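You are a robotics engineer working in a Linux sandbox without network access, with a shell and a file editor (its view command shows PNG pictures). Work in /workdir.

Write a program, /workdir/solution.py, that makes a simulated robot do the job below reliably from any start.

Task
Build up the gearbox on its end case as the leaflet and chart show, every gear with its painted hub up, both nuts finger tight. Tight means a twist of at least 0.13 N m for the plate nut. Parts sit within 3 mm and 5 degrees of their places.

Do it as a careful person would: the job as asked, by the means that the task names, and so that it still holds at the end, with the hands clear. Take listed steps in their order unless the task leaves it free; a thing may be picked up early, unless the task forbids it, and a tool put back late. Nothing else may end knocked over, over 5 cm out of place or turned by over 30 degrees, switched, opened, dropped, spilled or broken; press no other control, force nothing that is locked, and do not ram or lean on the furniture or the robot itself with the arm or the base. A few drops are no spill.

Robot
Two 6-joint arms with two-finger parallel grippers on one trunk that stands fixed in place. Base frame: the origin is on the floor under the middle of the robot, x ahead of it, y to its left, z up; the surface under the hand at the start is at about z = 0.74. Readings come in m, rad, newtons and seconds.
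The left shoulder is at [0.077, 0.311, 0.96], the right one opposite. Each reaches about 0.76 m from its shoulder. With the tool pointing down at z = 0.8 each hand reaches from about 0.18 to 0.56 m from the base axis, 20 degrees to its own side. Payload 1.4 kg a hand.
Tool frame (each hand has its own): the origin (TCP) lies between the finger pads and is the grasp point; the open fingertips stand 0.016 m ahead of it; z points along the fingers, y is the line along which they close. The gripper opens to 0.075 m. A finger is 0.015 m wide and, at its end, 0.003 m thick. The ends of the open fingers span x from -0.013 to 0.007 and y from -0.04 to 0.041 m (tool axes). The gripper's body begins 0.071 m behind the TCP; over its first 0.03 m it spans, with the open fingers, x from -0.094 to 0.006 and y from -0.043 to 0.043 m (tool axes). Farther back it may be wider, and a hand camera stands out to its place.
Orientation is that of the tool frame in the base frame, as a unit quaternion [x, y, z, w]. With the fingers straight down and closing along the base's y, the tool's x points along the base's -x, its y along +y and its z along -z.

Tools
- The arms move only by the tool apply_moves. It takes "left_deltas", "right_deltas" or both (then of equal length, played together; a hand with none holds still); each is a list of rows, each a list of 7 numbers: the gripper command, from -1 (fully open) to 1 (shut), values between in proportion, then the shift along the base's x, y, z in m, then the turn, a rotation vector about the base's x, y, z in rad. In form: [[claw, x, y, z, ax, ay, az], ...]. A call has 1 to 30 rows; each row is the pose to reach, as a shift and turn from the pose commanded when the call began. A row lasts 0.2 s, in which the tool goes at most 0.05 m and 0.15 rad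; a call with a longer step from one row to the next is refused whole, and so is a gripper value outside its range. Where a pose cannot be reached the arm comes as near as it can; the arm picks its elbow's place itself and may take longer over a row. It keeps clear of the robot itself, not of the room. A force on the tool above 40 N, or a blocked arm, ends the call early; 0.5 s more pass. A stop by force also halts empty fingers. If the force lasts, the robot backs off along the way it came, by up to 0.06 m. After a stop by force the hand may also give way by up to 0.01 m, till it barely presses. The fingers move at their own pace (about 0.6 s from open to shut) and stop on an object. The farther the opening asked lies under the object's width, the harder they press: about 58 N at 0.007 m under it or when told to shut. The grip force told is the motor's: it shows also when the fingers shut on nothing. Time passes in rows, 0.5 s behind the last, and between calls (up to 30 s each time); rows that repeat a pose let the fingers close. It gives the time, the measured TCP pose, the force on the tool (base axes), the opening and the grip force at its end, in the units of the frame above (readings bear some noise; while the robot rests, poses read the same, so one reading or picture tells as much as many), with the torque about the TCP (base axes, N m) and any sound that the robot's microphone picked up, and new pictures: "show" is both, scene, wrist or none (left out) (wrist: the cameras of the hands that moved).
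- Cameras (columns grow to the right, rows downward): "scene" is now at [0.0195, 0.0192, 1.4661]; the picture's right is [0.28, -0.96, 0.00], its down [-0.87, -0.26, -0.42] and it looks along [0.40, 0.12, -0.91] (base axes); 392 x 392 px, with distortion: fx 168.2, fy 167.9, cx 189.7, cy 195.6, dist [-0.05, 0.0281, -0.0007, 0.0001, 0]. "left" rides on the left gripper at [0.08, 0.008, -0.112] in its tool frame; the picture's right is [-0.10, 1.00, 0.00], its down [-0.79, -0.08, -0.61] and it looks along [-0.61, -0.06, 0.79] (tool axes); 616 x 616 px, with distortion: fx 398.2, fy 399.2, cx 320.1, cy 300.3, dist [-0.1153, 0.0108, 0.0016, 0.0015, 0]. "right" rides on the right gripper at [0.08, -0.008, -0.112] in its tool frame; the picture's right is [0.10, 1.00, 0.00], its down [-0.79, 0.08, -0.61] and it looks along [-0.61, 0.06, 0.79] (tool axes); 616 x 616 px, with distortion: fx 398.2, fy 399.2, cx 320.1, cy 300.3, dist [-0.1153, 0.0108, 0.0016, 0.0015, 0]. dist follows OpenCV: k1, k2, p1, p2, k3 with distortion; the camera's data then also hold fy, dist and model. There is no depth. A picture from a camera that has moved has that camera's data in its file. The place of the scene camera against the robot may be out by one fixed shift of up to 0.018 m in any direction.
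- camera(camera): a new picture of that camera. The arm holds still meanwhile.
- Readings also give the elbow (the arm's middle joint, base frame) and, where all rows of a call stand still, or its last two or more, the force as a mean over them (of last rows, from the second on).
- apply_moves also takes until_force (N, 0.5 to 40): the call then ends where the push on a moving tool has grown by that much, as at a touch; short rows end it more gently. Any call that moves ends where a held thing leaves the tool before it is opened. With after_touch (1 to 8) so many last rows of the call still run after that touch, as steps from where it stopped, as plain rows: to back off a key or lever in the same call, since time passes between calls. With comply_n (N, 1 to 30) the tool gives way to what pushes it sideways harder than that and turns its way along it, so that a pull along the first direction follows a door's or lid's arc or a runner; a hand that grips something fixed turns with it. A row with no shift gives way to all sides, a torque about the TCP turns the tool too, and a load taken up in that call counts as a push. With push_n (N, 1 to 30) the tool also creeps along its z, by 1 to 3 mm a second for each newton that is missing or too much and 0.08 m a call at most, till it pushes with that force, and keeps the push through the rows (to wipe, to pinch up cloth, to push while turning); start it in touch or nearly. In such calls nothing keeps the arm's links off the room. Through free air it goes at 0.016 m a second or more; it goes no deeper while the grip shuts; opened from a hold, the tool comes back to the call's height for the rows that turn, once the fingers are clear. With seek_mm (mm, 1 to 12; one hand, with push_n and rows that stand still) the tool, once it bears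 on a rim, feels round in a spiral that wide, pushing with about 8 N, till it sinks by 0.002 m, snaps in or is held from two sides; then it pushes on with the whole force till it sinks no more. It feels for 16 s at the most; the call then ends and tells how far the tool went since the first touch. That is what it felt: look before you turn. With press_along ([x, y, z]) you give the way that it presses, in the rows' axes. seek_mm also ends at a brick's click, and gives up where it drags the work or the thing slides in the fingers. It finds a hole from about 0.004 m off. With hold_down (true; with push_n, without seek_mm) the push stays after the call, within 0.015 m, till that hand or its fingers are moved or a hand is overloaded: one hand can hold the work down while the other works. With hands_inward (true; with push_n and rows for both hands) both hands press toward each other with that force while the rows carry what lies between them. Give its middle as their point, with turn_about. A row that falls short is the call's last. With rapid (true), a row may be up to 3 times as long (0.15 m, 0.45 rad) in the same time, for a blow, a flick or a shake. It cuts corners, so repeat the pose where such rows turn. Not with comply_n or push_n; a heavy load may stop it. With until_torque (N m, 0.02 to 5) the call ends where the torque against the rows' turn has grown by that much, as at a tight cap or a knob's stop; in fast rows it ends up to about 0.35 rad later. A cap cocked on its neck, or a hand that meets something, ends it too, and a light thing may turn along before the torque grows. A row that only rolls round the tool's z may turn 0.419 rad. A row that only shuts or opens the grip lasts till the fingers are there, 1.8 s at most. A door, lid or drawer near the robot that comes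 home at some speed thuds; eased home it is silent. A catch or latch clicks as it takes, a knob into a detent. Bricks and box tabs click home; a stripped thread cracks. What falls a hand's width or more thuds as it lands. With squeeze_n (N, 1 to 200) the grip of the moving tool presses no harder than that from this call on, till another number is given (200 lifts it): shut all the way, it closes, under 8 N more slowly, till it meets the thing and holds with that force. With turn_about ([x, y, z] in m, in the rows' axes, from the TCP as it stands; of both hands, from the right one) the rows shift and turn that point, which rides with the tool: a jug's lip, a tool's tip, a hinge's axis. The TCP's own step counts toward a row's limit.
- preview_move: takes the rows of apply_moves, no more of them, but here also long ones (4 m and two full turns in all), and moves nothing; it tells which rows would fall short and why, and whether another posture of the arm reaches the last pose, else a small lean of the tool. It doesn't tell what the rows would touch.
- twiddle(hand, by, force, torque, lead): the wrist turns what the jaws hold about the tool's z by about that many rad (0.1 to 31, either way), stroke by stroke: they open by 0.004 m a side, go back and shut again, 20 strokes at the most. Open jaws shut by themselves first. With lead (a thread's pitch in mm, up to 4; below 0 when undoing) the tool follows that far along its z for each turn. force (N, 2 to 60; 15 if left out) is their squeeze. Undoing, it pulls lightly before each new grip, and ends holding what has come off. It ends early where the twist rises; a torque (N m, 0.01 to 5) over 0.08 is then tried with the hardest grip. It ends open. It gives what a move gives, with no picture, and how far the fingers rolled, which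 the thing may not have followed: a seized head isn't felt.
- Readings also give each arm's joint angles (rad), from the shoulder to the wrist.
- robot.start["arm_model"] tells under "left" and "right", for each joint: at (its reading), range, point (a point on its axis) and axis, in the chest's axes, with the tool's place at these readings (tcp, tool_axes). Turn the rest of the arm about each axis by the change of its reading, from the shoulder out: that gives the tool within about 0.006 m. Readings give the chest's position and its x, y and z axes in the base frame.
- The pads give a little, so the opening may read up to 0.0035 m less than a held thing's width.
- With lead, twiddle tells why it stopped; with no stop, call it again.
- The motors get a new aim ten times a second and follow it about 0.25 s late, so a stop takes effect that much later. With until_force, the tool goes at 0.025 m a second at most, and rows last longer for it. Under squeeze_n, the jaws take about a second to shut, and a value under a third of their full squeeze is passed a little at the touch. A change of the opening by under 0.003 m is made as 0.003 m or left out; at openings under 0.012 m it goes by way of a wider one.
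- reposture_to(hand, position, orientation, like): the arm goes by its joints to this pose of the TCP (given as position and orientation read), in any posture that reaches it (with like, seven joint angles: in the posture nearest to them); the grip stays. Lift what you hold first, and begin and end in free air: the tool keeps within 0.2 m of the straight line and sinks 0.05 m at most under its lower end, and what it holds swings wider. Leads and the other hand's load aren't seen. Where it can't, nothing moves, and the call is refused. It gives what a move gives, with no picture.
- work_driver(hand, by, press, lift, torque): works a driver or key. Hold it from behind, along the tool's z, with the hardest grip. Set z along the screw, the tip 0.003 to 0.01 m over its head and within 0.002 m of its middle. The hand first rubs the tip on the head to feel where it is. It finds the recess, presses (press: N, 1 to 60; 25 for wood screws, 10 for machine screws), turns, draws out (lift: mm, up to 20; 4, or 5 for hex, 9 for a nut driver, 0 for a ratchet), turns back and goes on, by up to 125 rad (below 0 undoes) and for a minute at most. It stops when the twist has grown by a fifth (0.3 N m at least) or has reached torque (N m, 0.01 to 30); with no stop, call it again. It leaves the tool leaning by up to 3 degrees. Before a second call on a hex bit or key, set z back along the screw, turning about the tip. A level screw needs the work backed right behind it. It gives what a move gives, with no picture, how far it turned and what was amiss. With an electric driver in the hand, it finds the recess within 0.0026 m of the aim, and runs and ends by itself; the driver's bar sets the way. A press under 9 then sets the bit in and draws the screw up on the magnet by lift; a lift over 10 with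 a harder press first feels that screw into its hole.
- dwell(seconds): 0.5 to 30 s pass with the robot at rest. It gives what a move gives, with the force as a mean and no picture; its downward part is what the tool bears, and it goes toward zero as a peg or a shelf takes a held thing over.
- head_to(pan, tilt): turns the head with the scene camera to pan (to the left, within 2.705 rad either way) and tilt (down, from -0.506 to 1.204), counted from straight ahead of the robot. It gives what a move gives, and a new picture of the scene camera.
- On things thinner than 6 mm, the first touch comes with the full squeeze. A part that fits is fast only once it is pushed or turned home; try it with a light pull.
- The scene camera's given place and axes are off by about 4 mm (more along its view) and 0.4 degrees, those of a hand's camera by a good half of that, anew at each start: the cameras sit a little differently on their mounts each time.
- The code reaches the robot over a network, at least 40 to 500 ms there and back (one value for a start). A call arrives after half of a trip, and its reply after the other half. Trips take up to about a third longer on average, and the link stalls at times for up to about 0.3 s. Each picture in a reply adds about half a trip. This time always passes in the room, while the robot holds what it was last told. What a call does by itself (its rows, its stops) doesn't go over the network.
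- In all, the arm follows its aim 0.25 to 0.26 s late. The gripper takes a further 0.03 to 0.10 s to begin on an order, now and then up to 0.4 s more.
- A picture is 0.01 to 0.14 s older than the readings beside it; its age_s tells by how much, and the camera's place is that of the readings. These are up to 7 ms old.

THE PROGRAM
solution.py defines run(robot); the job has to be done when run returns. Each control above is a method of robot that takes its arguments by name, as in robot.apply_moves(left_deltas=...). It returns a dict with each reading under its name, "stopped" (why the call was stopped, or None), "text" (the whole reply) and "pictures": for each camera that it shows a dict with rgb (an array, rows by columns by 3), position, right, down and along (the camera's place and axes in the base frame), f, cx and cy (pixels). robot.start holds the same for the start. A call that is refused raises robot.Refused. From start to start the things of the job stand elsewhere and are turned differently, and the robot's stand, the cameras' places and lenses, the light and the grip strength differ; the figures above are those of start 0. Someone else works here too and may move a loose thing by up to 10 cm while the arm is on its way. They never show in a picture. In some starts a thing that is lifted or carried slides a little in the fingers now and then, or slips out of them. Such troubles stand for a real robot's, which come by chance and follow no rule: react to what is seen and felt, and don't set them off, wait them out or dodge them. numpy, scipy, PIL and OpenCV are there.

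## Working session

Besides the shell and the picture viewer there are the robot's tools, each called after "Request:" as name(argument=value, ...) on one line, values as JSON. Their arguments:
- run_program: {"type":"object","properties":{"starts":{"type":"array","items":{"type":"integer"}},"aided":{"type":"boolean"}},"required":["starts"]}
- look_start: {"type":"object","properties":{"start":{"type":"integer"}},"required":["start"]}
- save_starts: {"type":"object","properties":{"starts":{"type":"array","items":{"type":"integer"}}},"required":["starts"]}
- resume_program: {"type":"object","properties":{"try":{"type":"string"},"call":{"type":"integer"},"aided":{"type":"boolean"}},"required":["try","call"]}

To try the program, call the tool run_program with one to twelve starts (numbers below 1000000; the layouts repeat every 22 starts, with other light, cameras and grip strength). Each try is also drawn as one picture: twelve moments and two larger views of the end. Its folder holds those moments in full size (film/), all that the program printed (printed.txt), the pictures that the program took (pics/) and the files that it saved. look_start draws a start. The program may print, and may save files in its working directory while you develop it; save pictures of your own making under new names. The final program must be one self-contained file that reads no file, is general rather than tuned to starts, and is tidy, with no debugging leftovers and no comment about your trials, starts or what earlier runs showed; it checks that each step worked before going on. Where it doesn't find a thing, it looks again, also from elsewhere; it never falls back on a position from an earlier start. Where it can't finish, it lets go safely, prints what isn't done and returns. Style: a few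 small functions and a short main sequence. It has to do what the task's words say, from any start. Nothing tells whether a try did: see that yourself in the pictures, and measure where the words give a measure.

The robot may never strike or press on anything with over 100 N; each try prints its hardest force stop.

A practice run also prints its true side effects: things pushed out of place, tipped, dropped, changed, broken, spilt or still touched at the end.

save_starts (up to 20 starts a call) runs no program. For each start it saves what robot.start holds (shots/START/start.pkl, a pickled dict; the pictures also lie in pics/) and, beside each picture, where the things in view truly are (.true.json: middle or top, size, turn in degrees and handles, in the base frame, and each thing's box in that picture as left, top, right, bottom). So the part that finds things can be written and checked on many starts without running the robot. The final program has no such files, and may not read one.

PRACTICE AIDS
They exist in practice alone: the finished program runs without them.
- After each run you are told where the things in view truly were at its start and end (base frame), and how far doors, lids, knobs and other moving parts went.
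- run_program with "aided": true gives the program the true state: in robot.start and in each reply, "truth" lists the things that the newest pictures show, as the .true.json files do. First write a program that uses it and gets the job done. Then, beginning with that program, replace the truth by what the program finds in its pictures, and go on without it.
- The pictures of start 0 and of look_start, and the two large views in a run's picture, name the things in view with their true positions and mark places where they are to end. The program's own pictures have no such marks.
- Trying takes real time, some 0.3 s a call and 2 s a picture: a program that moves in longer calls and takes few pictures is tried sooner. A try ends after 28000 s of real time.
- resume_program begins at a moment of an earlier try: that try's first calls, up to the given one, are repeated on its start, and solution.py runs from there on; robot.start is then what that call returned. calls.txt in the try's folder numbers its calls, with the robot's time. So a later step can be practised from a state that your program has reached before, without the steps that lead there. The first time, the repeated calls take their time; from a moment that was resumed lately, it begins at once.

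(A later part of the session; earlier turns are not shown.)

```bash
cd /workdir; cat src/c_view.py src/d_find.py
```

```text
# ---------------------------------------------------------------- pictures

FINGER = np.array([[7, 0, 16], [7, 3, 16], [-4, 0, 16], [-4, 3, 16], [7, 0, -50], [7, 24, -50],
                   [-45, 0, -18], [-70, 0, -28], [-94, 0, -45], [-94, 22, -50]]) * MM
FINGERTIP = np.array([[5.1, 0.5, 15.7], [5.1, 2.8, 15.7], [-4.4, 0.3, 15.7], [6.6, 10, -15], [-30, 2, -5]]) * MM
FULL_OPENING, PALM_ROW = 0.075, 415
BENCH_TINT = np.array([1.0, 0.84, 0.53], np.float32)


def fingers(points, opening):
    """Points of one finger (across, outward, along) on both fingers, in the tool's frame."""
    return [(points + [0, opening / 2, 0]) * [1, way, 1] for way in (-1, 1)]


class View:
    """A hand camera's picture with the camera's pose."""

    def __init__(self, picture, model, q, play, load, opening):
        self.rgb, self.model, self.state = picture["rgb"], model, (q, play, load)
        self.focal, self.centre = np.array([picture["f"], picture["fy"]]), np.array([picture["cx"], picture["cy"]])
        self.lens, self.extra = np.array(picture["dist"], float), model.leftover(q)
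        self.update()
        self.clear = np.ones(self.rgb.shape[:2], np.uint8)
        for finger in fingers(FINGER, opening + (6 * MM if load else 0)):
            self.hide(placed(self.tool(), finger))
        self.clear[PALM_ROW:] = 0
        self.clear = cv2.erode(self.clear, np.ones((7, 7)), borderValue=0)
        self.white = self.find_white()

    def find_white(self):
        """How bright each channel is, judged by the bench top; red and green may be burnt out on most of it."""
        pixels = spread(np.arange(0, self.rgb.shape[1], 4), np.arange(0, PALM_ROW, 4))
        x, y, _ = self.on_bench(self.rays(pixels)).T
        rgb = self.rgb[pixels[:, 1], pixels[:, 0]][(abs(x - 0.5) < 0.25) & (abs(y - 0.17) < 0.52)] + 1.0
        red, green, blue = rgb.T
        wood = rgb[(abs(green / red - 0.88) < 0.15) & (abs(blue / green - 0.64) < 0.12) & (red > 110)]
        if len(wood) < 120:
            return np.full(3, 215.0)
        dimmest = wood[wood[:, 0] <= max(250, np.percentile(wood[:, 0], 3))]
        return np.median(dimmest / dimmest[:, 2:], 0) * np.median(wood[:, 2]) / BENCH_TINT

    def update(self):
        self.pose, self.slopes = self.model.camera(*self.state, self.extra)

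    def tool(self):
        return carried(self.pose, inverted(self.model.mount))

    def project(self, points):
        inner = (points - self.pose[0]) @ self.pose[1]
        x, y = np.clip(inner[:, :2] / np.maximum(inner[:, 2:], 1e-4), -1.3, 1.3).T
        (k1, k2, p1, p2), r2 = self.lens[:4], x * x + y * y
        scale = 1 + r2 * (k1 + k2 * r2) + 2 * p1 * y + 2 * p2 * x
        return np.c_[x * scale + p2 * r2, y * scale + p1 * r2] * self.focal + self.centre

    def rays(self, pixels):
        """Lines of sight in the camera's frame."""
        flat = ((pixels - self.centre) / self.focal).reshape(-1, 1, 2)
        flat = cv2.undistortPointsIter(flat, np.eye(3), self.lens, None, None, (3, 30, 1e-8))
        return np.c_[flat[:, 0], np.ones(len(flat))]

    def on_bench(self, rays):
        way = rays @ self.pose[1].T
        return self.pose[0] + way * (self.pose[0][2] - BENCH) / np.maximum(-way[:, 2:], 1e-3)

    def sample(self, image, pixels):
        pixels = pixels.astype(np.float32)
        return cv2.remap(image, pixels[..., 0], pixels[..., 1], cv2.INTER_LINEAR)

    def hide(self, points):
        """Marks what lies behind a convex thing as not seen."""
        if ((points - self.pose[0]) @ self.pose[1][:, 2] > 0.02).all():
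            cv2.fillConvexPoly(self.clear, cv2.convexHull(self.project(points).astype(np.int32)), 0)

    def sees(self, points):
        return self.sample(self.clear, self.project(points)[None])[0] > 0

    def colours(self):
        """The picture in even light; what is burnt out but not white is taken to be the bench top."""
        colours = cv2.transform(np.float32(self.rgb), np.diag(1 / self.white))
        burnt = (self.rgb[..., 0] > 250) & (self.rgb[..., 2] < 220)
        wood = colours[burnt, 2:] * BENCH_TINT / BENCH_TINT[2]
        colours[burnt] = np.maximum(colours[burnt], wood * (self.rgb[burnt] > 250))
        return colours

    def contrasts(self, paint):
        """The picture in which to look for edges: those of paint show best without light and shade."""
        colours = cv2.transform(np.float32(self.rgb), np.diag(1 / self.white))
        return colours - colours.mean(2, keepdims=True) if paint else np.sqrt(colours)

    def footprint(self):
        """Corners of the box round the part of the bench that is seen well."""
        eye, last = self.pose[0], self.rgb.shape[1] - 1
        reach = self.on_bench(self.rays(spread(np.linspace(0, last, 9), np.linspace(0, PALM_ROW, 5))))[:, :2] - eye[:2]
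        reach *= np.minimum(1, 2.1 * (eye[2] - BENCH) / length(reach))[:, None]
        return eye[:2] + reach.min(0), eye[:2] + reach.max(0)

    def from_above(self, corner, shape, cell, height=0.0):
        """The pixel under each cell of a level grid (rows along x, columns along y), worked out for every fourth."""
        x, y = (corner[k] + cell * np.arange(-2.5, shape[k] + 6, 4) for k in (0, 1))
        pixels = self.project(spread(x, y, [BENCH + height])).reshape(len(x), len(y), 2).astype(np.float32)
        return cv2.resize(pixels, None, fx=4, fy=4)[4:4 + shape[0], 4:4 + shape[1]]


def fingertip_shift(views):
    """How far the open fingertips lie from where the camera's given place puts them, in the tool's axes."""
    view, half = views[0], 16
    dark = -np.percentile([v.rgb.mean(2) for v in views], 70, axis=0).astype(np.float32)
    tips, found = [], []
    for finger in fingers(FINGERTIP, FULL_OPENING):
        outline = view.project(placed(view.tool(), finger))
        drawn = np.zeros(np.array(dark.shape) * 4, np.float32)
        cv2.fillConvexPoly(drawn, cv2.convexHull(np.rint(outline * 4 + 1.5).astype(np.int32)), 1)
        drawn = cv2.GaussianBlur(cv2.resize(drawn, dark.shape[::-1], interpolation=cv2.INTER_AREA), (0, 0), 1.0)
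        x, y = outline[0].astype(int)
        scores = cv2.matchTemplate(dark[y - 2 * half:y + 2 * half, x - 2 * half:x + 2 * half],
                                   drawn[y - half:y + half, x - half:x + half], cv2.TM_CCOEFF_NORMED)
        tips.append(finger[0])
        found.append(outline[0] + peak(scores)[0][::-1] - half)
    seen, slopes = jacobian(lambda d: view.project(placed(view.tool(), tips + d)).ravel(), np.zeros(3))
    return np.linalg.lstsq(slopes, np.ravel(found) - seen, rcond=None)[0]


def woodiness(colours):
    """From 0 to 1: how much a colour is like the bench top's, in light or shade."""
    r, g, b = cv2.split(np.log(colours / BENCH_TINT + 0.02))
    return np.exp(-sum(np.square(off * off) for off in ((r - g) / 0.16, (g - b - 0.02) / 0.22, (g + 0.1) / 0.55)))


# ---------------------------------------------------------------- the map of the bench top's grain

class Grain:
    """The fine pattern of the bench top as one view shows it, on a level grid."""

    def __init__(self, view, cell):
        low, high = view.footprint()
        self.view, self.cell, self.first = view, cell, np.floor(low / cell).astype(int)
        pixels = view.from_above(self.first * cell, ((high - low) / cell).astype(int) + 2, cell)
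        colours = view.sample(cv2.GaussianBlur(view.colours(), (0, 0), 0.7), pixels)
        bare = ((woodiness(colours) > 0.3) & (view.sample(view.clear, pixels) > 0)).astype(np.uint8)
        bare = cv2.morphologyEx(bare, cv2.MORPH_CLOSE, disc(2 * MM / cell))
        self.bare = cv2.erode(bare, disc(8 * MM / cell), borderValue=0)
        grey = np.log((colours[..., 1] + colours[..., 2]) / 2 + 0.02) * self.bare
        fine, coarse = (cv2.GaussianBlur(grey, (0, 0), s) / (cv2.GaussianBlur(np.float32(self.bare), (0, 0), s) + 1e-4)
                        for s in (1.0, 6.0))
        pattern = (fine - coarse) * self.bare
        self.image = pattern / (0.02 + cv2.GaussianBlur(pattern * pattern, (0, 0), 4.0) / 0.02)

    def window(self, image, first, size):
        """A square of the grid, with zeros where it lies outside this view's part."""
        row, column = first - self.first
        shift = np.float32([[1, 0, -column], [0, 1, -row]])
        return cv2.warpAffine(image, shift, (size, size), flags=cv2.INTER_NEAREST)

    def rays(self, cells):
        return placed(inverted(self.view.pose), np.c_[cells * self.cell, np.full(len(cells), BENCH)])

    def match(self, other, within, size=40):
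        """The places that both views show, as a list of none or one link."""
        reach, pairs = int(within / self.cell) + 1, []
        low = np.maximum(self.first, other.first - reach)
        high = np.minimum(self.first + self.bare.shape, other.first + other.bare.shape + reach) - size
        for first in spread(*(np.arange(a, b, size * 2 // 3) for a, b in zip(low, high))):
            if self.window(self.bare, first, size).mean() < 0.5 or other.window(other.bare, first, size).mean() < 0.4:
                continue
            scores = cv2.matchTemplate(other.window(other.image, first - reach, size + 2 * reach),
                                       self.window(self.image, first, size), cv2.TM_CCORR_NORMED)
            at, score = peak(scores)
            if score > 0.45 and 0 < at.min() and at.max() < 2 * reach:
                pairs.append([first + (size - 1) / 2, first + (size - 1) / 2 + at - reach])
        if len(pairs) < 6:
            return []
        here, there = np.array(pairs).transpose(1, 0, 2)
        good = cv2.estimateAffine2D(here.copy(), there.copy(), ransacReprojThreshold=1.0 + reach / 20)[1].ravel() > 0
        return [(self.view, self.rays(here[good]), other.view, other.rays(there[good]))] if good.sum() >= 6 else []


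def disc(radius):
    return cv2.getStructuringElement(cv2.MORPH_ELLIPSE, (2 * int(round(radius)) + 1,) * 2)


def peak(scores):
    """Row and column of the highest score, between cells, and that score."""
    at = np.array(np.unravel_index(np.argmax(scores), scores.shape))
    top, fine = scores[tuple(at)], at.astype(float)
    for axis, step in enumerate(np.eye(2, dtype=int)):
        if 0 < at[axis] < scores.shape[axis] - 1:
            before, after = scores[tuple(at - step)], scores[tuple(at + step)]
            fine[axis] += (before - after) / (2 * (before - 2 * top + after) - 1e-9)
    return fine, top


def bench_spots(view, rays):
    """Where rays meet the bench, how that moves with the camera's shift and turn, and how far off it is."""
    spots = view.on_bench(rays)
    way = spots - view.pose[0]
    shift = np.eye(3)[:2] - way[:, :2, None] / way[:, 2, None, None] * UP
    return spots[:, :2], np.concatenate([shift, np.cross(way[:, None], shift)], 2), length(way)


def adjust(views, links, rounds, slack):
    """Fits the views' poses and their arms' models so that linked landmarks meet; other views stay put."""
    models = list({id(v.model): v.model for v in views}.values())
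    owns = {id(m): np.arange(30) + 30 * k for k, m in enumerate(models)}
    owns.update({id(v): np.arange(6) + 30 * len(models) + 6 * k for k, v in enumerate(views)})
    prior = block_diag(*[m.weight for m in models], *[np.diag(Model.SCATTER ** -2.0)] * len(views))
    x = np.concatenate([m.values for m in models] + [v.extra for v in views])
    mean = np.concatenate([m.mean for m in models] + [np.zeros(6)] * len(views))
    for k in range(rounds):
        H, g = prior.copy(), prior @ (x - mean)
        for a, rays_a, b, rays_b in links:
            (spots_a, slopes_a, far_a), (spots_b, slopes_b, far_b) = bench_spots(a, rays_a), bench_spots(b, rays_b)
            miss, sigma = spots_a - spots_b, np.hypot(far_a, far_b) / 500 + 0.3 * MM
            weight = 1 / np.hypot(sigma, length(miss) / max(1.0, slack * 0.5 ** k))
            D = np.concatenate([slopes_a, -slopes_b], 2)
            # Misses count in proportion to the cameras' height, or the whole map would shrink.
            D[:, :, [2, 8]] -= miss[:, :, None] / (a.pose[0][2] + b.pose[0][2] - 2 * BENCH)
            D = (D * weight[:, None, None]).reshape(-1, 12)
            chain = np.zeros((12, len(x)))
            for view, rows in ((a, chain[:6]), (b, chain[6:])):
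                if id(view) in owns:
                    rows[:, owns[id(view.model)]], rows[:, owns[id(view)]] = view.slopes, view.slopes[:, :6]
            H += chain.T @ (D.T @ D) @ chain
            g += chain.T @ (D.T @ (miss * weight[:, None]).ravel())
        x = x - np.linalg.solve(H, g)
        for model in models:
            model.values = x[owns[id(model)]]
        for view in views:
            view.extra = x[owns[id(view)]]
            view.update()
    doubt = np.linalg.inv(H)
    for model in models:
        model.mean, model.weight = model.values, np.linalg.inv(doubt[np.ix_(owns[id(model)], owns[id(model)])])
    for view in views:
        view.model.leftovers = np.vstack([np.r_[view.state[0], view.extra], view.model.leftovers])


def calibrate(views):
    """Learns both arms' true poses from views that overlap; gives the views' grain, to be the map."""
    models = list({id(v.model): v.model for v in views}.values())
    for model in models:
        model.mount = model.mount[0] - fingertip_shift([v for v in views if v.model is model]), model.mount[1]
    for cell, within in ((2.0, 60), (1.6, 12), (1.2, 4)):
        for view in views:
            view.update()
        pairs = combinations([Grain(view, cell * MM) for view in views], 2)
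        links = [link for a, b in pairs for link in a.match(b, within * MM)]
        for model in models:
            model.doubt()
        adjust(views, links, 10, within)
    return [Grain(view, cell * MM) for view in views]


def locate(view, grains):
    """Refines a new view's pose, and with it the arm's model, against the map."""
    grain, size = Grain(view, grains[0].cell), 400
    first = grain.first + np.array(grain.bare.shape) // 2 - size // 2
    own = grain.window(grain.bare, first, size)
    best = sorted(grains, key=lambda g: np.count_nonzero(g.window(g.bare, first, size) & own))[-5:]
    links = [link for other in best for link in grain.match(other, 6 * MM)]
    adjust([view], links, 6, 6)
    return sum(len(link[1]) for link in links)


# ---------------------------------------------------------------- finding things

def band(inner, outer):
    return lambda x, y: (inner ** 2 <= x * x + y * y) & (x * x + y * y <= outer ** 2)


def frame(inner, outer):
    return lambda x, y: ~((abs(x) < inner[0]) & (abs(y) < inner[1])) & (abs(x) < outer[0]) & (abs(y) < outer[1])


def twin(shape, apart):
    return lambda x, y: shape(x, abs(y) - apart)


@dataclass(frozen=True)
class Kind:
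    """A kind of part: it is held by its neck, above its floor. Its looks are (height, colour class, area) in mm."""
    name: str
    radius: float
    height: float
    neck: float
    floor: float
    mass: float
    looks: tuple


def gear(paint, teeth):
    neck, floor, face = (15, 10, (10, "grey", band(17, teeth - 2))) if teeth > 20 else (teeth, 0, (5, "grey", band(14, 18)))
< truncated lines 292-296 >
...ELLOW, GREEN, BLUE, ORANGE, RED = (gear(paint, teeth) for paint, teeth in (
    ("white", 18), ("yellow", 23), ("green", 27), ("blue", 31), ("orange", 35), ("red", 40)))
PAINTED = YELLOW, GREEN, BLUE, ORANGE, RED
SLEEVE = Kind("sleeve", 14 * MM, 10 * MM, 14 * MM, 0, 0.02,
              ((10, "dark", band(10.8, 13.2)), (5, "wood", band(19, 25))))
HUB = Kind("brass hub", 28 * MM, 10 * MM, 28 * MM, 0, 0.15,
           ((10, "grey", band(12.5, 18.5)), (10, "brass", band(21.5, 26.5)), (5, "wood", band(34, 40))))
BEARING = Kind("bearing", 21 * MM, 12 * MM, 21 * MM, 0, 0.08,
               ((12.5, "pink", band(14.5, 18)), (12.5, "grey", band(10.8, 12)), (5, "wood", band(27, 33))))
NUT = Kind("nut", 11 * MM, 13 * MM, 8.5 * MM, 4.5 * MM, 0.02,
           ((12.5, "dim", band(0, 3.8)), (12.5, "brass", band(6.3, 8.3)), (5, "wood", band(16, 22))))
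PLATE = Kind("plate", 112 * MM, 10 * MM, 9 * MM, 3.5 * MM, 0.25,
             ((10, "grey", frame((22, 54), (27, 106))), (5, "wood", twin(band(0, 14), 29)),
              (5, "wood", frame((34, 114), (42, 122)))))
CASE = Kind("case", 150 * MM, 163 * MM, 0, 0, 0,
            ((5, "dark", frame((62, 118), (76, 126))), (5, "wood", frame((84, 134), (94, 144))),
             (20, "grey", frame((0, 0), (35, 90)))))


def ramp(values, low, high):
    return np.clip((values - low) / (high - low), 0, 1)


def colour_class(colours, name):
    """From 0 to 1: how well each colour fits the class of that name."""
    if name == "wood":
        return woodiness(colours)
    hue, saturation, value = cv2.split(cv2.cvtColor(colours, cv2.COLOR_RGB2HSV))

    def tinted(middle, width, least):
        near = ramp(abs((hue - middle + 180) % 360 - 180), width * 1.4, width * 0.8)
        return near * ramp(saturation, least - 0.1, least + 0.05) * ramp(value, 0.15, 0.3)

    if name in PAINTS:
        return tinted(*PAINTS[name])
    pale = ramp(saturation, 0.36, 0.22)
    if name == "brass":
        golden = tinted(50, 16, 0.15) * ramp(value, 0.3, 0.45) * (1 - 0.8 * woodiness(colours))
        return np.maximum(golden, pale * ramp(value, 0.8, 1.0))
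    return {"dark": ramp(value, 0.55, 0.35), "dim": ramp(value, 0.8, 0.45), "white": pale * ramp(value, 0.45, 0.65),
            "grey": np.maximum(pale, ramp(value, 0.4, 0.25))}[name]


PAINTS = {"red": (0, 12, 0.45), "pink": (0, 22, 0.25), "orange": (24, 10, 0.35), "yellow": (54, 10, 0.35),
          "green": (135, 35, 0.3), "blue": (220, 30, 0.3)}


class Plan:
    """The colour classes on the bench as seen from above, fused over views."""

    def __init__(self, views, low, high, cell):
        self.views, self.low, self.cell, self.open = views, np.array(low), cell, 1.0
        self.shape, self.layers = tuple(((high - self.low) / cell).astype(int)), {}

    def sights(self, height):
        """Each view with the part of the grid that it covers, the pixels there and how well they are seen."""
        for view in self.views:
            first, last = (np.clip(((c - self.low) / self.cell).astype(int), 0, self.shape) for c in view.footprint())
            if (last > first + 1).all():
                corner, eye = self.low + first * self.cell, view.pose[0] - UP * BENCH
                pixels = view.from_above(corner, last - first, self.cell, height * MM)
                x, y = (np.float32(corner[k] - eye[k] + self.cell * np.arange(last[k] - first[k])) for k in (0, 1))
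                near = 1 / (x[:, None] ** 2 + y ** 2 + np.float32(eye[2] ** 2))
                weight = view.sample(view.clear, pixels) * near * near * near * np.float32(0.1 * eye[2] ** 4)
                yield view, np.s_[first[0]:last[0], first[1]:last[1]], pixels, weight

    def layer(self, height, name):
        """A colour class at that height, and how well each cell is seen."""
        if (height, name) not in self.layers:
            total, seen = np.zeros((2, *self.shape), np.float32)
            for view, part, pixels, weight in self.sights(height):
                total[part] += view.sample(colour_class(view.colours()[:PALM_ROW], name), pixels) * weight
                seen[part] += weight
            self.layers[height, name] = np.uint8([255 * total / (seen + 1e-9), 255 * np.minimum(seen / 0.02, 1)])
        return self.layers[height, name] / np.float32(255)

    def scores(self, kind, yaw=0.0):
        """From 0 to 1 for each cell: how much it looks like the middle of such a thing."""
        reach = int((kind.radius + 16 * MM) / self.cell)
        steps = np.arange(-reach, reach + 1) * self.cell / MM
        x, y = (spread(steps, steps) @ rot_z(yaw)[:2, :2]).T
        score = 1.0
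        for height, name, area in kind.looks:
            kernel = area(x, y).reshape(len(steps), -1).astype(np.float32)
            share, seen = self.layer(height, name)
            fits, seen = (cv2.filter2D(image, -1, kernel / kernel.sum()) for image in (share * seen, seen))
            score = score * np.clip(fits / np.maximum(seen, 0.4 if name == "wood" else 0.7), 0, 1)
        return score

    def cells(self, points):
        """Column and row of these places."""
        return np.rint((np.asarray(points)[..., :2] - self.low) / self.cell).astype(np.int32)[..., ::-1]

    def places(self, mask):
        return self.low + np.argwhere(mask) * self.cell

    def bare(self):
        """Where the bench top is seen to be bare."""
        wood, seen = self.layer(5, "wood")
        return (wood * seen > 0.8).astype(np.uint8)

    def bench(self):
        """The outline of the largest stretch of bench top, as corners."""
        _, labels, stats, _ = cv2.connectedComponentsWithStats(cv2.morphologyEx(self.bare(), cv2.MORPH_OPEN, disc(0.01 / self.cell)))
        return cv2.convexHull(self.places(labels == 1 + stats[1:, -1].argmax()).astype(np.float32))[:, 0]

    def within(self, outline, taken=(), doubtful=()):
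        """Keeps later finds inside an outline and off the discs (x, y, radius) that are taken."""
        self.open = cv2.fillConvexPoly(np.zeros(self.shape, np.float32), self.cells(outline), 1)
        for discs, weight in ((doubtful, 0.5), (taken, 0)):
            for x, y, radius in discs:
                cv2.circle(self.open, self.cells((x, y)).tolist(), int(radius / self.cell), weight, -1)
        return self

    def find(self, kind, count=1, yaws=(0.0,)):
        """The best places for such things, as (score, position, yaw)."""
        all_scores = np.array([self.scores(kind, yaw) for yaw in yaws])
        scores, found = all_scores.max(0) * self.open, []
        for _ in range(count):
            at, score = peak(scores)
            row, column = np.rint(at).astype(int)
            found.append((score, self.low + at * self.cell, yaws[all_scores[:, row, column].argmax()]))
            cv2.circle(scores, (int(column), int(row)), int(1.5 * kind.radius / self.cell), 0, -1)
        return found


# ---------------------------------------------------------------- measuring by edges

def arc(x, y, z, radius, middle=0.0, half=np.pi, count=28):
    """Points on a level circle, each with the edge's direction there."""
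    a = middle + half * (2 * (np.arange(count) + 0.5) / count - 1)
    return np.c_[x + radius * np.cos(a), y + radius * np.sin(a), z + 0 * a, -np.sin(a), np.cos(a), 0 * a]


def segment(a, b, count):
    a, b = np.array(a), np.array(b)
    return np.c_[a + (b - a) * ((np.arange(count) + 0.5) / count)[:, None], np.tile((b - a) / length(b - a), (count, 1))]


def bearing_of(vector):
    return np.arctan2(vector[1], vector[0])


def flanks(x, y, low, high, radius, eye, count):
    """The two upright edges of a cylinder, as seen from `eye`."""
    way = eye[:2] - (x, y)
    angles = bearing_of(way) + np.arccos(min(1, radius / length(way))) * np.array([-1, 1])
    feet = np.c_[x + radius * np.cos(angles), y + radius * np.sin(angles)]
    return np.vstack([segment([*foot, low], [*foot, high], count) for foot in feet])


def rectangle(half_x, half_y, z, count):
    corners = np.array([[-1, -1, 1], [1, -1, 1], [1, 1, 1], [-1, 1, 1]]) * [half_x, half_y, z]
    return np.vstack([segment(a, b, count) for a, b in zip(corners, np.roll(corners, -1, 0))])


def block_outline(half_x, half_y, height, eye):
    """The outline of a flat block: its foot on the sides that face the eye, its top on the others."""
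    edges = rectangle(half_x, half_y, height, 20)
    edges[np.cross(eye - edges[:, :3], edges[:, 3:])[:, 2] > 0, 2] = 0
    return edges


def trace(view, image, points, directions, reach):
    """The strongest edge near each point: its pixel, its normal, and whether there is one."""
    pixels = view.project(points)
    along = view.project(points + directions * 1e-4) - pixels
    along /= length(along)[:, None] + 1e-12
    normals, steps = along[:, ::-1] * [-1, 1], np.arange(-reach - 1, reach + 1.1, 0.5)
    profile = sum(view.sample(image, (pixels + k * along)[:, None] + normals[:, None] * steps[:, None]) for k in (-1, 0, 1))
    slope, steps = length(profile[:, 2:] - profile[:, :-2]) / 3, steps[1:-1]
    crests = np.where(slope[:, 1:-1] >= np.maximum(slope[:, :-2], slope[:, 2:]), slope[:, 1:-1], 0)
    best = (crests * np.exp(-0.8 * (steps[1:-1] / reach) ** 2)).argmax(1) + 1
    before, top, after = (slope[np.arange(len(best)), best + k] for k in (-1, 0, 1))
    offset = steps[best] + np.clip((before - after) / (2 * (before - 2 * top + after) - 1e-9), -1, 1) / 2
    return pixels + normals * offset[:, None], normals, view.sees(points) & (crests.max(1) > 0.025)


def fit_edges(views, outline, pose, doubt, reaches, paint=False):
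    """Shifts and turns a thing, within `doubt`, till its outline lies on edges; gives its pose and the share that does."""
    x, doubt = np.zeros(6), np.array(doubt) + 1e-6
    for reach in reaches:
        now, found = shifted(pose, x), []
        for view in views:
            edges = outline(placed(inverted(now), view.pose[0]))
            pixels, normals, good = trace(view, view.contrasts(paint), placed(now, edges[:, :3]), edges[:, 3:] @ now[1].T, reach)
            found.append((view, edges[good, :3], pixels[good], normals[good]))

        def misses(by):
            moved = shifted(pose, by)
            return np.concatenate([((v.project(placed(moved, p)) - at) * n).sum(1) for v, p, at, n in found])

        for _ in range(4):
            miss, slopes = jacobian(misses, x)
            weight = 1 / (1 + (miss / (reach / 4)) ** 2)
            x -= np.linalg.solve((slopes.T * weight) @ slopes + np.diag(doubt ** -2.0),
                                 slopes.T @ (weight * miss) + x / doubt ** 2)
    now = shifted(pose, x)
    shown = sum(v.sees(placed(now, outline(placed(inverted(now), v.pose[0]))[:, :3])).sum() for v in views)
    return now, (abs(misses(x)) < 0.8).sum() / max(shown, 12)


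def standing(position, yaw=0.0, height=0.0):
    return np.r_[position[:2], BENCH + height], rot_z(yaw)


Post = namedtuple("Post", "x y radius foot top")


def post(*sizes):
    return Post(*np.array(sizes) * MM)


SHORT, LEFT, RIGHT = post(-35.5, 49.5, 9.9, 30, 54), post(0, 29, 9.9, 30, 157), post(0, -29, 9.9, 30, 157)
PILLARS = [post(0, y, 11, 20, 143) for y in (92, -92)]
STUDS = [post(0, y, 4.9, 153, 163) for y in (92, -92)]
MIDDLE = post(0, 0, 0, 143, 163)


def case_outline(eye, covered=0.0):
    """The case's edges; the long shafts are hidden up to the height `covered`."""
    edges = [block_outline(78 * MM, 128 * MM, 8 * MM, eye)]
    for x, y, radius, foot, top in (LEFT, RIGHT):
        edges += [arc(x, y, top, 7.85 * MM), flanks(x, y, np.clip(covered, 70 * MM, top - 5 * MM), top - 3 * MM, radius, eye, 12)]
    for x, y, radius, foot, top in PILLARS:
        edges += [arc(x, y, top, 10 * MM, bearing_of(eye[:2] - (x, y)), 2.2), arc(x, y, STUDS[0].top, 4 * MM, count=14)]
    return np.vstack(edges + ([] if covered > SHORT.top else [arc(SHORT.x, SHORT.y, SHORT.top, 7.85 * MM)]))


def part_outline(kind, eye):
    """A part's edges in its own frame: the origin under its middle, z up."""
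    near = bearing_of(eye)

    def ring(z, radius, side=0, half=np.pi, y=0):
        return arc(0, y * MM, z * MM, radius * MM, near + side * np.pi, half, int(9 * half))

    if kind is PLATE:
        holes = [ring(10, radius, y=y) for y, radius in ((29, 21.35), (-29, 21.35), (92, 5.15), (-92, 5.15))]
        return np.vstack([block_outline(28 * MM, 108 * MM, kind.height, eye)] + holes)
    if kind is NUT:
        corners = arc(0, 0, kind.height, kind.neck / np.cos(np.pi / 6), np.pi / 6, count=6)[:, :3]
        sides = [segment(a, b, 5) for a, b in zip(corners, np.roll(corners, -1, 0))]
        return np.vstack(sides + [ring(13.1, 5.15), ring(0, 10.7, 0, 1.4)])
    steep = eye[2] - kind.height > 0.1 * length(eye)
    if kind is SLEEVE:
        wall, edges = (1, 9, 13.9), [ring(10, 13.1, 1, 1.2), ring(0.1, 13.8, 0, 1.3), ring(10, 11.2, 0, 0.7)]
        edges += [ring(0.8, 10.2, 1, 0.7)] if eye[2] > 0.55 * length(eye) else []
    elif kind is HUB:
        wall, edges = (0, 10, 28), [ring(10, 28, 1, 1.5), ring(0, 27.8, 0, 1), ring(10, 11.2), ring(10, 20), ring(10, 27.9, 0, 1.5)]
    elif kind is BEARING:
        wall, edges = (1, 11, 21), [ring(12, 20, 1, 1.1), ring(0.65, 21, 0, 1.2), ring(12, 13.25), ring(12, 17.9), ring(11, 10.2, 1, 1.2)]
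    else:
        bore = [ring(20, 10.5, 0, 1.2), ring(19.2, 10.25, 1, 1.5)] if kind is WHITE else [ring(20, 12.1)]
        wall, edges = (12.5, 19.5, 15.2), [ring(20, 15.1, 1, 1.4), ring(11.4, 15.2, 0, 1.3)] + bore
    return np.vstack(edges[:None if steep else 2] + [flanks(0, 0, *np.array(wall) * MM, eye, 6)])


def likeliest(view, outline, pose, moves, paint):
    """The one of these shifts and turns of a thing that puts its outline on the most edges."""
    edges = outline(placed(inverted(pose), view.pose[0]))
    points, ways = edges[:, :3] @ pose[1].T, edges[:, 3:] @ pose[1].T
    along = view.project(pose[0] + points + ways * 1e-4) - view.project(pose[0] + points)
    along /= length(along)[:, None] + 1e-12
    moved = points @ Rotation.from_rotvec(moves[:, 3:]).as_matrix().transpose(0, 2, 1) + (pose[0] + moves[:, :3])[:, None]
    pixels = view.project(moved.reshape(-1, 3)).reshape(len(moves), -1, 2)
    image = cv2.GaussianBlur(view.contrasts(paint), (0, 0), 0.8) / 8
    across, down = (view.sample(cv2.Sobel(image, -1, *way) * view.clear[..., None], pixels) for way in ((1, 0), (0, 1)))
    slope = length(down * along[:, :1] - across * along[:, 1:])
    return shifted(pose, moves[np.tanh(slope / 0.025).mean(1).argmax()])


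def measure(view, outline, pose, moves, doubt, paint=False):
    """Where a thing lies in a close picture, at or near this pose, and the share of its outline that was found."""
    stayed = fit_edges([view], outline, pose, doubt, (4, 3, 2), paint)
    moved = fit_edges([view], outline, likeliest(view, outline, pose, moves, paint), np.array(doubt) * 2, (3, 2, 2), paint)
    return moved if moved[1] > max(stayed[1] + 0.1, 0.48) else stayed
```

```bash
cd /workdir; cat src/e_arm.py src/f_plan.py
```

```text
# ---------------------------------------------------------------- moving an arm

STIFFNESS = np.array([80, 80, 80, 10, 10, 10.0])
LIFT = np.eye(6)[1]
SETTLING = np.array([0, 2, 4, 0, 1, 0]) * 1e-3
RUN_UP = np.array([12, 20, -20, 20, -20, 20]) * 1e-3


class Arm:
    """One arm: it keeps track of its commanded angles and moves to true poses."""

    def __init__(self, robot, hand):
        self.robot, self.hand, self.side = robot, hand, 1 if hand == "left" else -1
        start, picture = robot.start, robot.start["pictures"][hand]
        tool = np.array(start[hand + "_position"]), Rotation.from_quat(start[hand + "_orientation"]).as_matrix()
        axes = Rotation.from_matrix(np.array([picture[k] for k in ("right", "down", "along")]).T).as_matrix()
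        self.model = Model(self.side, carried(inverted(tool), (np.array(picture["position"]), axes)))
        self.gap, self.held, self.view, self.trim = FULL_OPENING, None, None, np.zeros(6)
        self.read(start)
        self.aim, self.adrift = self.q, True

    def read(self, reply):
        self.q, self.opening = np.delete(reply[self.hand + "_joint angles"], 2), reply[self.hand + "_gripper_width"]
        self.reply = reply

    def load(self):
        return self.held.kind.mass if self.held else 0.0

    def state(self):
        return self.q, np.clip((self.q - self.aim) / 0.008, -1, 1), self.load()

    def tool(self):
        return self.model.tool(*self.state())

    def droop(self, q, load):
        """How far the joints come to rest from their command."""
        return SETTLING + (self.model.torques(q, load) - self.model.torques(q, 0)) / STIFFNESS

    def friction(self, q):
        """How far each joint's command must lead for it to move."""
        weight = abs(self.model.torques(q, self.load()))
        return np.array([6.5, 12 + 1.2 * weight[1], 12 + 1.1 * weight[2], 16.5, 10, 10]) * 1e-3

    def aim_for(self, pose, push=0.0):
        """The command that brings the tool to a true pose, or as near as the joints allow, to push down there."""
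        load = self.load() - push / 9.8
        q = self.model.readings_for(pose, load)
        return np.clip(q - self.droop(q, load), Q_MIN + 0.025, Q_MAX - 0.025)

    def play(self, aims, look=False, **options):
        """Commands these angles, a row each or more where a step is long; False if the robot stopped or fell short."""
        aims = self.through(aims)
        for first in range(0, len(aims), 30):
            batch, origin = aims[first:first + 30], forward(self.side, self.aim)
            rows = [[1 - 2 * self.gap / FULL_OPENING, *difference(forward(self.side, q), origin)] for q in batch]
            show = "wrist" if look and first + 30 >= len(aims) else "none"
            reply = self.robot.apply_moves(**{self.hand + "_deltas": np.array(rows).tolist()}, show=show, **options)
            self.read(reply)
            done = not reply["stopped"] and "out of reach" not in reply["text"]
            self.aim = batch[-1] if done else self.q
            self.adrift |= not done or "push_n" in options
            if not done:
                break
        if look:
            shown = reply if show == "wrist" else self.robot.camera(camera=self.hand)
            self.view = View(shown["pictures"][self.hand], self.model, *self.state(), self.opening)
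        return done

    def reposture(self, q):
        """Goes to these angles by a move that sets the command outright."""
        position, R = forward(self.side, q)
        self.read(self.robot.reposture_to(hand=self.hand, position=position.tolist(), like=np.insert(q, 2, 0).tolist(),
                                          orientation=Rotation.from_matrix(R).as_quat().tolist()))
        self.aim, self.adrift = q, False

    def between(self, a, b):
        """Even steps by the joints, each short enough for a row."""
        for count in range(1, 99):
            aims = np.linspace(a, b, count + 1)
            poses = [forward(self.side, q) for q in aims]
            steps = np.array([difference(*pair) for pair in zip(poses[1:], poses)])
            if length(steps[:, :3]).max() < 0.047 and length(steps[:, 3:]).max() < 0.145:
                return list(aims[1:])

    def through(self, aims):
        """Rows from the present command through these."""
        return [q for a, b in zip([self.aim] + aims, aims) for q in self.between(a, b)]

    def line(self, start, pose, stride, push=0.0):
        """Commands that take the tool straight from one true pose to another."""
        way = difference(pose, start)
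        count = int(max(length(way[:3]) / stride, length(way[3:]) / (4 * stride))) + 1
        return [self.aim_for(shifted(start, way * k / count), push) for k in range(count + 1)]

    def glide(self, pose, stride=15 * MM, push=0.0, **options):
        """Goes straight to a pose; each joint's command leads by its friction."""
        aims = np.array(self.line(self.tool(), pose, stride, push))
        steps = np.diff(aims, axis=0)
        ways = np.clip(8 * steps / (abs(steps).max() + 1e-6), -1, 1)
        aims = [q + self.friction(q) * way for q, way in zip(aims[1:], ways)]
        return self.play(aims + aims[-1:], **options)

    def sweep(self):
        """The tool's shift per radian of the shoulder's lifting joint."""
        tool, points, axes = linkage(self.side, self.q)
        return np.cross(axes[1], tool[0] - points[1])

    def settle(self, pose, above=0.0, **options):
        """Comes to rest over a pose. Each joint runs up from the same side as always, and learns what it falls short."""
        lift = LIFT * above / self.sweep()[2]
        aim = self.aim_for(pose) + lift
        lead = self.friction(aim) * np.sign(RUN_UP) + self.trim
        back = aim - RUN_UP - lead
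        run = [aim + lead - RUN_UP * share for share in (1, 0.75, 0.5, 0.25, 0, 0)]
        self.play([(self.aim + back) / 2, back, back] + run, **options)
        short = self.model.readings_for(pose) + lift - self.model.readings_for(self.tool())
        self.trim = np.clip(self.trim + 0.3 * np.clip(short, -0.012, 0.012), -0.012, 0.012)

    def poise(self, pose, above, within):
        """Comes to rest so that the shoulder alone can lower the tool onto a pose; False if it keeps missing."""
        for _ in range(5):
            self.settle(pose, above)
            off = self.tool()[0] - pose[0]
            miss = off - self.sweep() * off[2] / self.sweep()[2]
            note('   poise', np.r_[miss[:2], off[2]] * 1e3, self.trim * 1e3, self.held and self.held.kind.name, np.r_[self.q - self.aim, self.model.torques(self.q, 1) - self.model.torques(self.q, 0)].round(4).tolist())
            if length(miss) < within:
                break
        return length(miss) < 3 * MM

    def lower(self, height, push, **options):
        """Lowers the tool by the shoulder alone, while friction holds the other joints, and pushes there."""
        lever = -self.sweep()[2]
        lead = (self.tool()[0][2] - height) / lever + push * lever / STIFFNESS[1]
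        return self.play([self.aim + LIFT * lead * share for share in (0.2, 0.4, 0.6, 0.8, 1, 1)], **options)

    def grip(self, gap, **options):
        self.gap = min(gap, FULL_OPENING)
        self.play([self.aim] * 3, **options)


# ---------------------------------------------------------------- keeping clear, and choosing grips

def finger_points():
    """Points over one finger's inner and outer face."""
    points = []
    for z, back in zip(np.linspace(16, -50, 10), (-4, -12, -21, -30, -39, -52, -72, -94, -94, -94)):
        for x in np.linspace(back, 6, int((6 - back) / 10) + 2):
            points += [(x, 0, z), (x, 3 + (16 - z) * 0.3 * np.interp(x, (back, 0), (0.3 if z > -35 else 1, 1)), z)]
    return np.array(points) * MM


FINGER_SKIN = finger_points()
# Balls that fill the gripper's body, its camera and the wrist: x, y, z, radius.
BODY = np.r_[np.c_[spread(np.linspace(-88, 0, 9), np.linspace(-39, 39, 7), [-68, -86]), np.full(126, 7)],
             [(-44, 0, z, 36) for z in (-115, -140, -166)],
             [(x, y, z, 14) for x, z in ((25, -120), (50, -120), (84, -116), (84, -124)) for y in (-10, 10)]] * MM
LEANS = np.radians([0, 10, 20, 25, 30, 35, 40, 44, 48, 51, 54, 57])


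def balls(side, pose, q, gap):
    """The hand and forearm as balls (x, y, z, radius) in the base frame."""
    skin = np.vstack(fingers(FINGER_SKIN, gap))
    elbow, wrist, palm = linkage(side, q)[1][2:5]
    limb = np.r_[np.linspace(elbow, wrist, 6), [(wrist + palm) / 2]]
    return np.c_[np.r_[placed(pose, np.r_[skin, BODY[:, :3]]), limb], np.r_[np.zeros(len(skin)), BODY[:, 3], [0.042] * 7]]


def clearance(balls, obstacles):
    """The least room between balls and upright cylinders (x, y, radius, top), or between bulky ones and the bench."""
    near = obstacles[cdist(obstacles[:, :2], balls[::9, :2]).min(1) < 0.16]
    beside, above = cdist(balls[:, :2], near[:, :2]) - near[:, 2], balls[:, 2:3] - BENCH - near[:, 3]
    room = np.hypot(np.maximum(beside, 0), np.maximum(above, 0)) + np.minimum(np.maximum(beside, above), 0)
    room = np.minimum(room.min(1, initial=1.0), np.where(balls[:, 3] > 0, balls[:, 2] - BENCH, 1.0))
    return (room - balls[:, 3]).min()


def in_hand(kind, lean):
    """A part's pose in the tool's frame when it is held with this lean, the fingertips on its floor."""
    R = facing(0, lean)
    return inverted((np.array([3.5 * MM * (lean - 0.9), 0, kind.floor]) - R @ [5.5 * MM, 0, 16 * MM], R))


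def holding(inner, place, yaw):
    """The tool's pose at which a held part stands upright at a place."""
    return carried((place, rot_z(yaw)), inverted(inner))


def raised(pose, by):
    return pose[0] + UP * by, pose[1]


@dataclass
class Site:
    """Where a part is taken or left. The jaws open by `spare` and meet one of its `flats`, if it has any;
    the hand comes down by `rise`, may stop short by one of the `falls`, and turns by `swing` either way."""
    pose: tuple
    obstacles: np.ndarray
    spare: float
    flats: int = 0
    rise: float = 40 * MM
    falls: tuple = (0.0,)
    swing: float = 0.0


Grip = namedtuple("Grip", "cost arm inner yaw fall")


def cheapest(grips):
    return min(grips, key=lambda grip: grip.cost)


def strain(arm, pose):
    """How awkward a pose is for the arm."""
    q = arm.model.readings_for(pose)
    return 0.05 / slack(q) + (q[4] - np.pi / 2) ** 2 + 0.1 * q[5] ** 2 if slack(q) > 0.05 else np.inf


def best_grip(arm, kind, inner, site):
    """The best heading for an arm that holds a part so at a site; its cost is infinite if there is none."""
    place, tries, best = site.pose[0], [], Grip(np.inf, arm, inner, 0, 0)
    yaws = bearing_of(place - arm.model.shoulder) + np.radians(np.arange(-105, 106, 7.5))
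    if site.flats:
        yaws = bearing_of(site.pose[1][:, 0]) + np.arange(site.flats) * 2 * np.pi / site.flats
    lean = np.arccos(-inner[1][2, 2])
    for yaw in yaws:
        poses = [holding(inner, place, yaw + by) for by in {-site.swing, 0, site.swing}]
        cost = max(strain(arm, raised(pose, by)) for pose in poses for by in (0, site.rise))
        tries.append((cost + 2.5 * (lean - 0.4) ** 2, yaw, poses))
    for cost, yaw, poses in sorted(tries, key=lambda t: t[0]):
        for fall in site.falls:
            if cost + 20 * fall + 0.4 < best.cost:
                room = min(clearance(balls(arm.side, low, arm.model.readings_for(low), 2 * kind.neck + site.spare), site.obstacles)
                           for low in (raised(pose, fall) for pose in poses))
                if room > 3 * MM:
                    best = cheapest([best, Grip(cost + 20 * fall + 4 * MM / min(room, 10 * MM), arm, inner, yaw, fall)])
    return best


def grips(arms, kind, site):
    """The possible ways to hold a part at a site, the best first."""
    ways = [best_grip(arm, kind, in_hand(kind, lean), site) for arm in arms for lean in LEANS]
    return sorted((grip for grip in ways if grip.cost < np.inf), key=lambda grip: grip.cost)


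def route(arm, pose, obstacles):
    """Commands for a way to a pose that rises over everything in between, and the least room along it."""
    start, best = arm.tool(), (-1.0, None)
    for height, draw in spread([0.965, 1.0, 1.04], [0, 0.08, 0.16]):
        tops = []
        for position, R in (start, pose):
            out = (position - arm.model.shoulder) * [1, 1, 0]
            back = min(draw, max(length(out) - 0.35, 0)) * out / length(out)
            tops.append((np.r_[(position - back)[:2], max(height, position[2])], R))
        up, down = arm.line(start, tops[0], 0.035), arm.line(tops[1], pose, 0.035)
        aims, room = arm.through(up[1:] + down[:1] + down), 20 * MM
        for q in aims:
            tool = arm.model.tool(q + arm.droop(q, arm.load()))
            ends = min(length(tool[0] - end[0]) for end in (start, pose))
            body = np.vstack([balls(arm.side, tool, q, arm.opening)] + ([arm.held.balls(tool)] if arm.held else []))
            room = min(room, clearance(body, obstacles) + max(0, 20 * MM - ends / 4))
        best = max(best, (room, aims), key=lambda b: b[0])
        if room > 19 * MM:
            break
    return best
```

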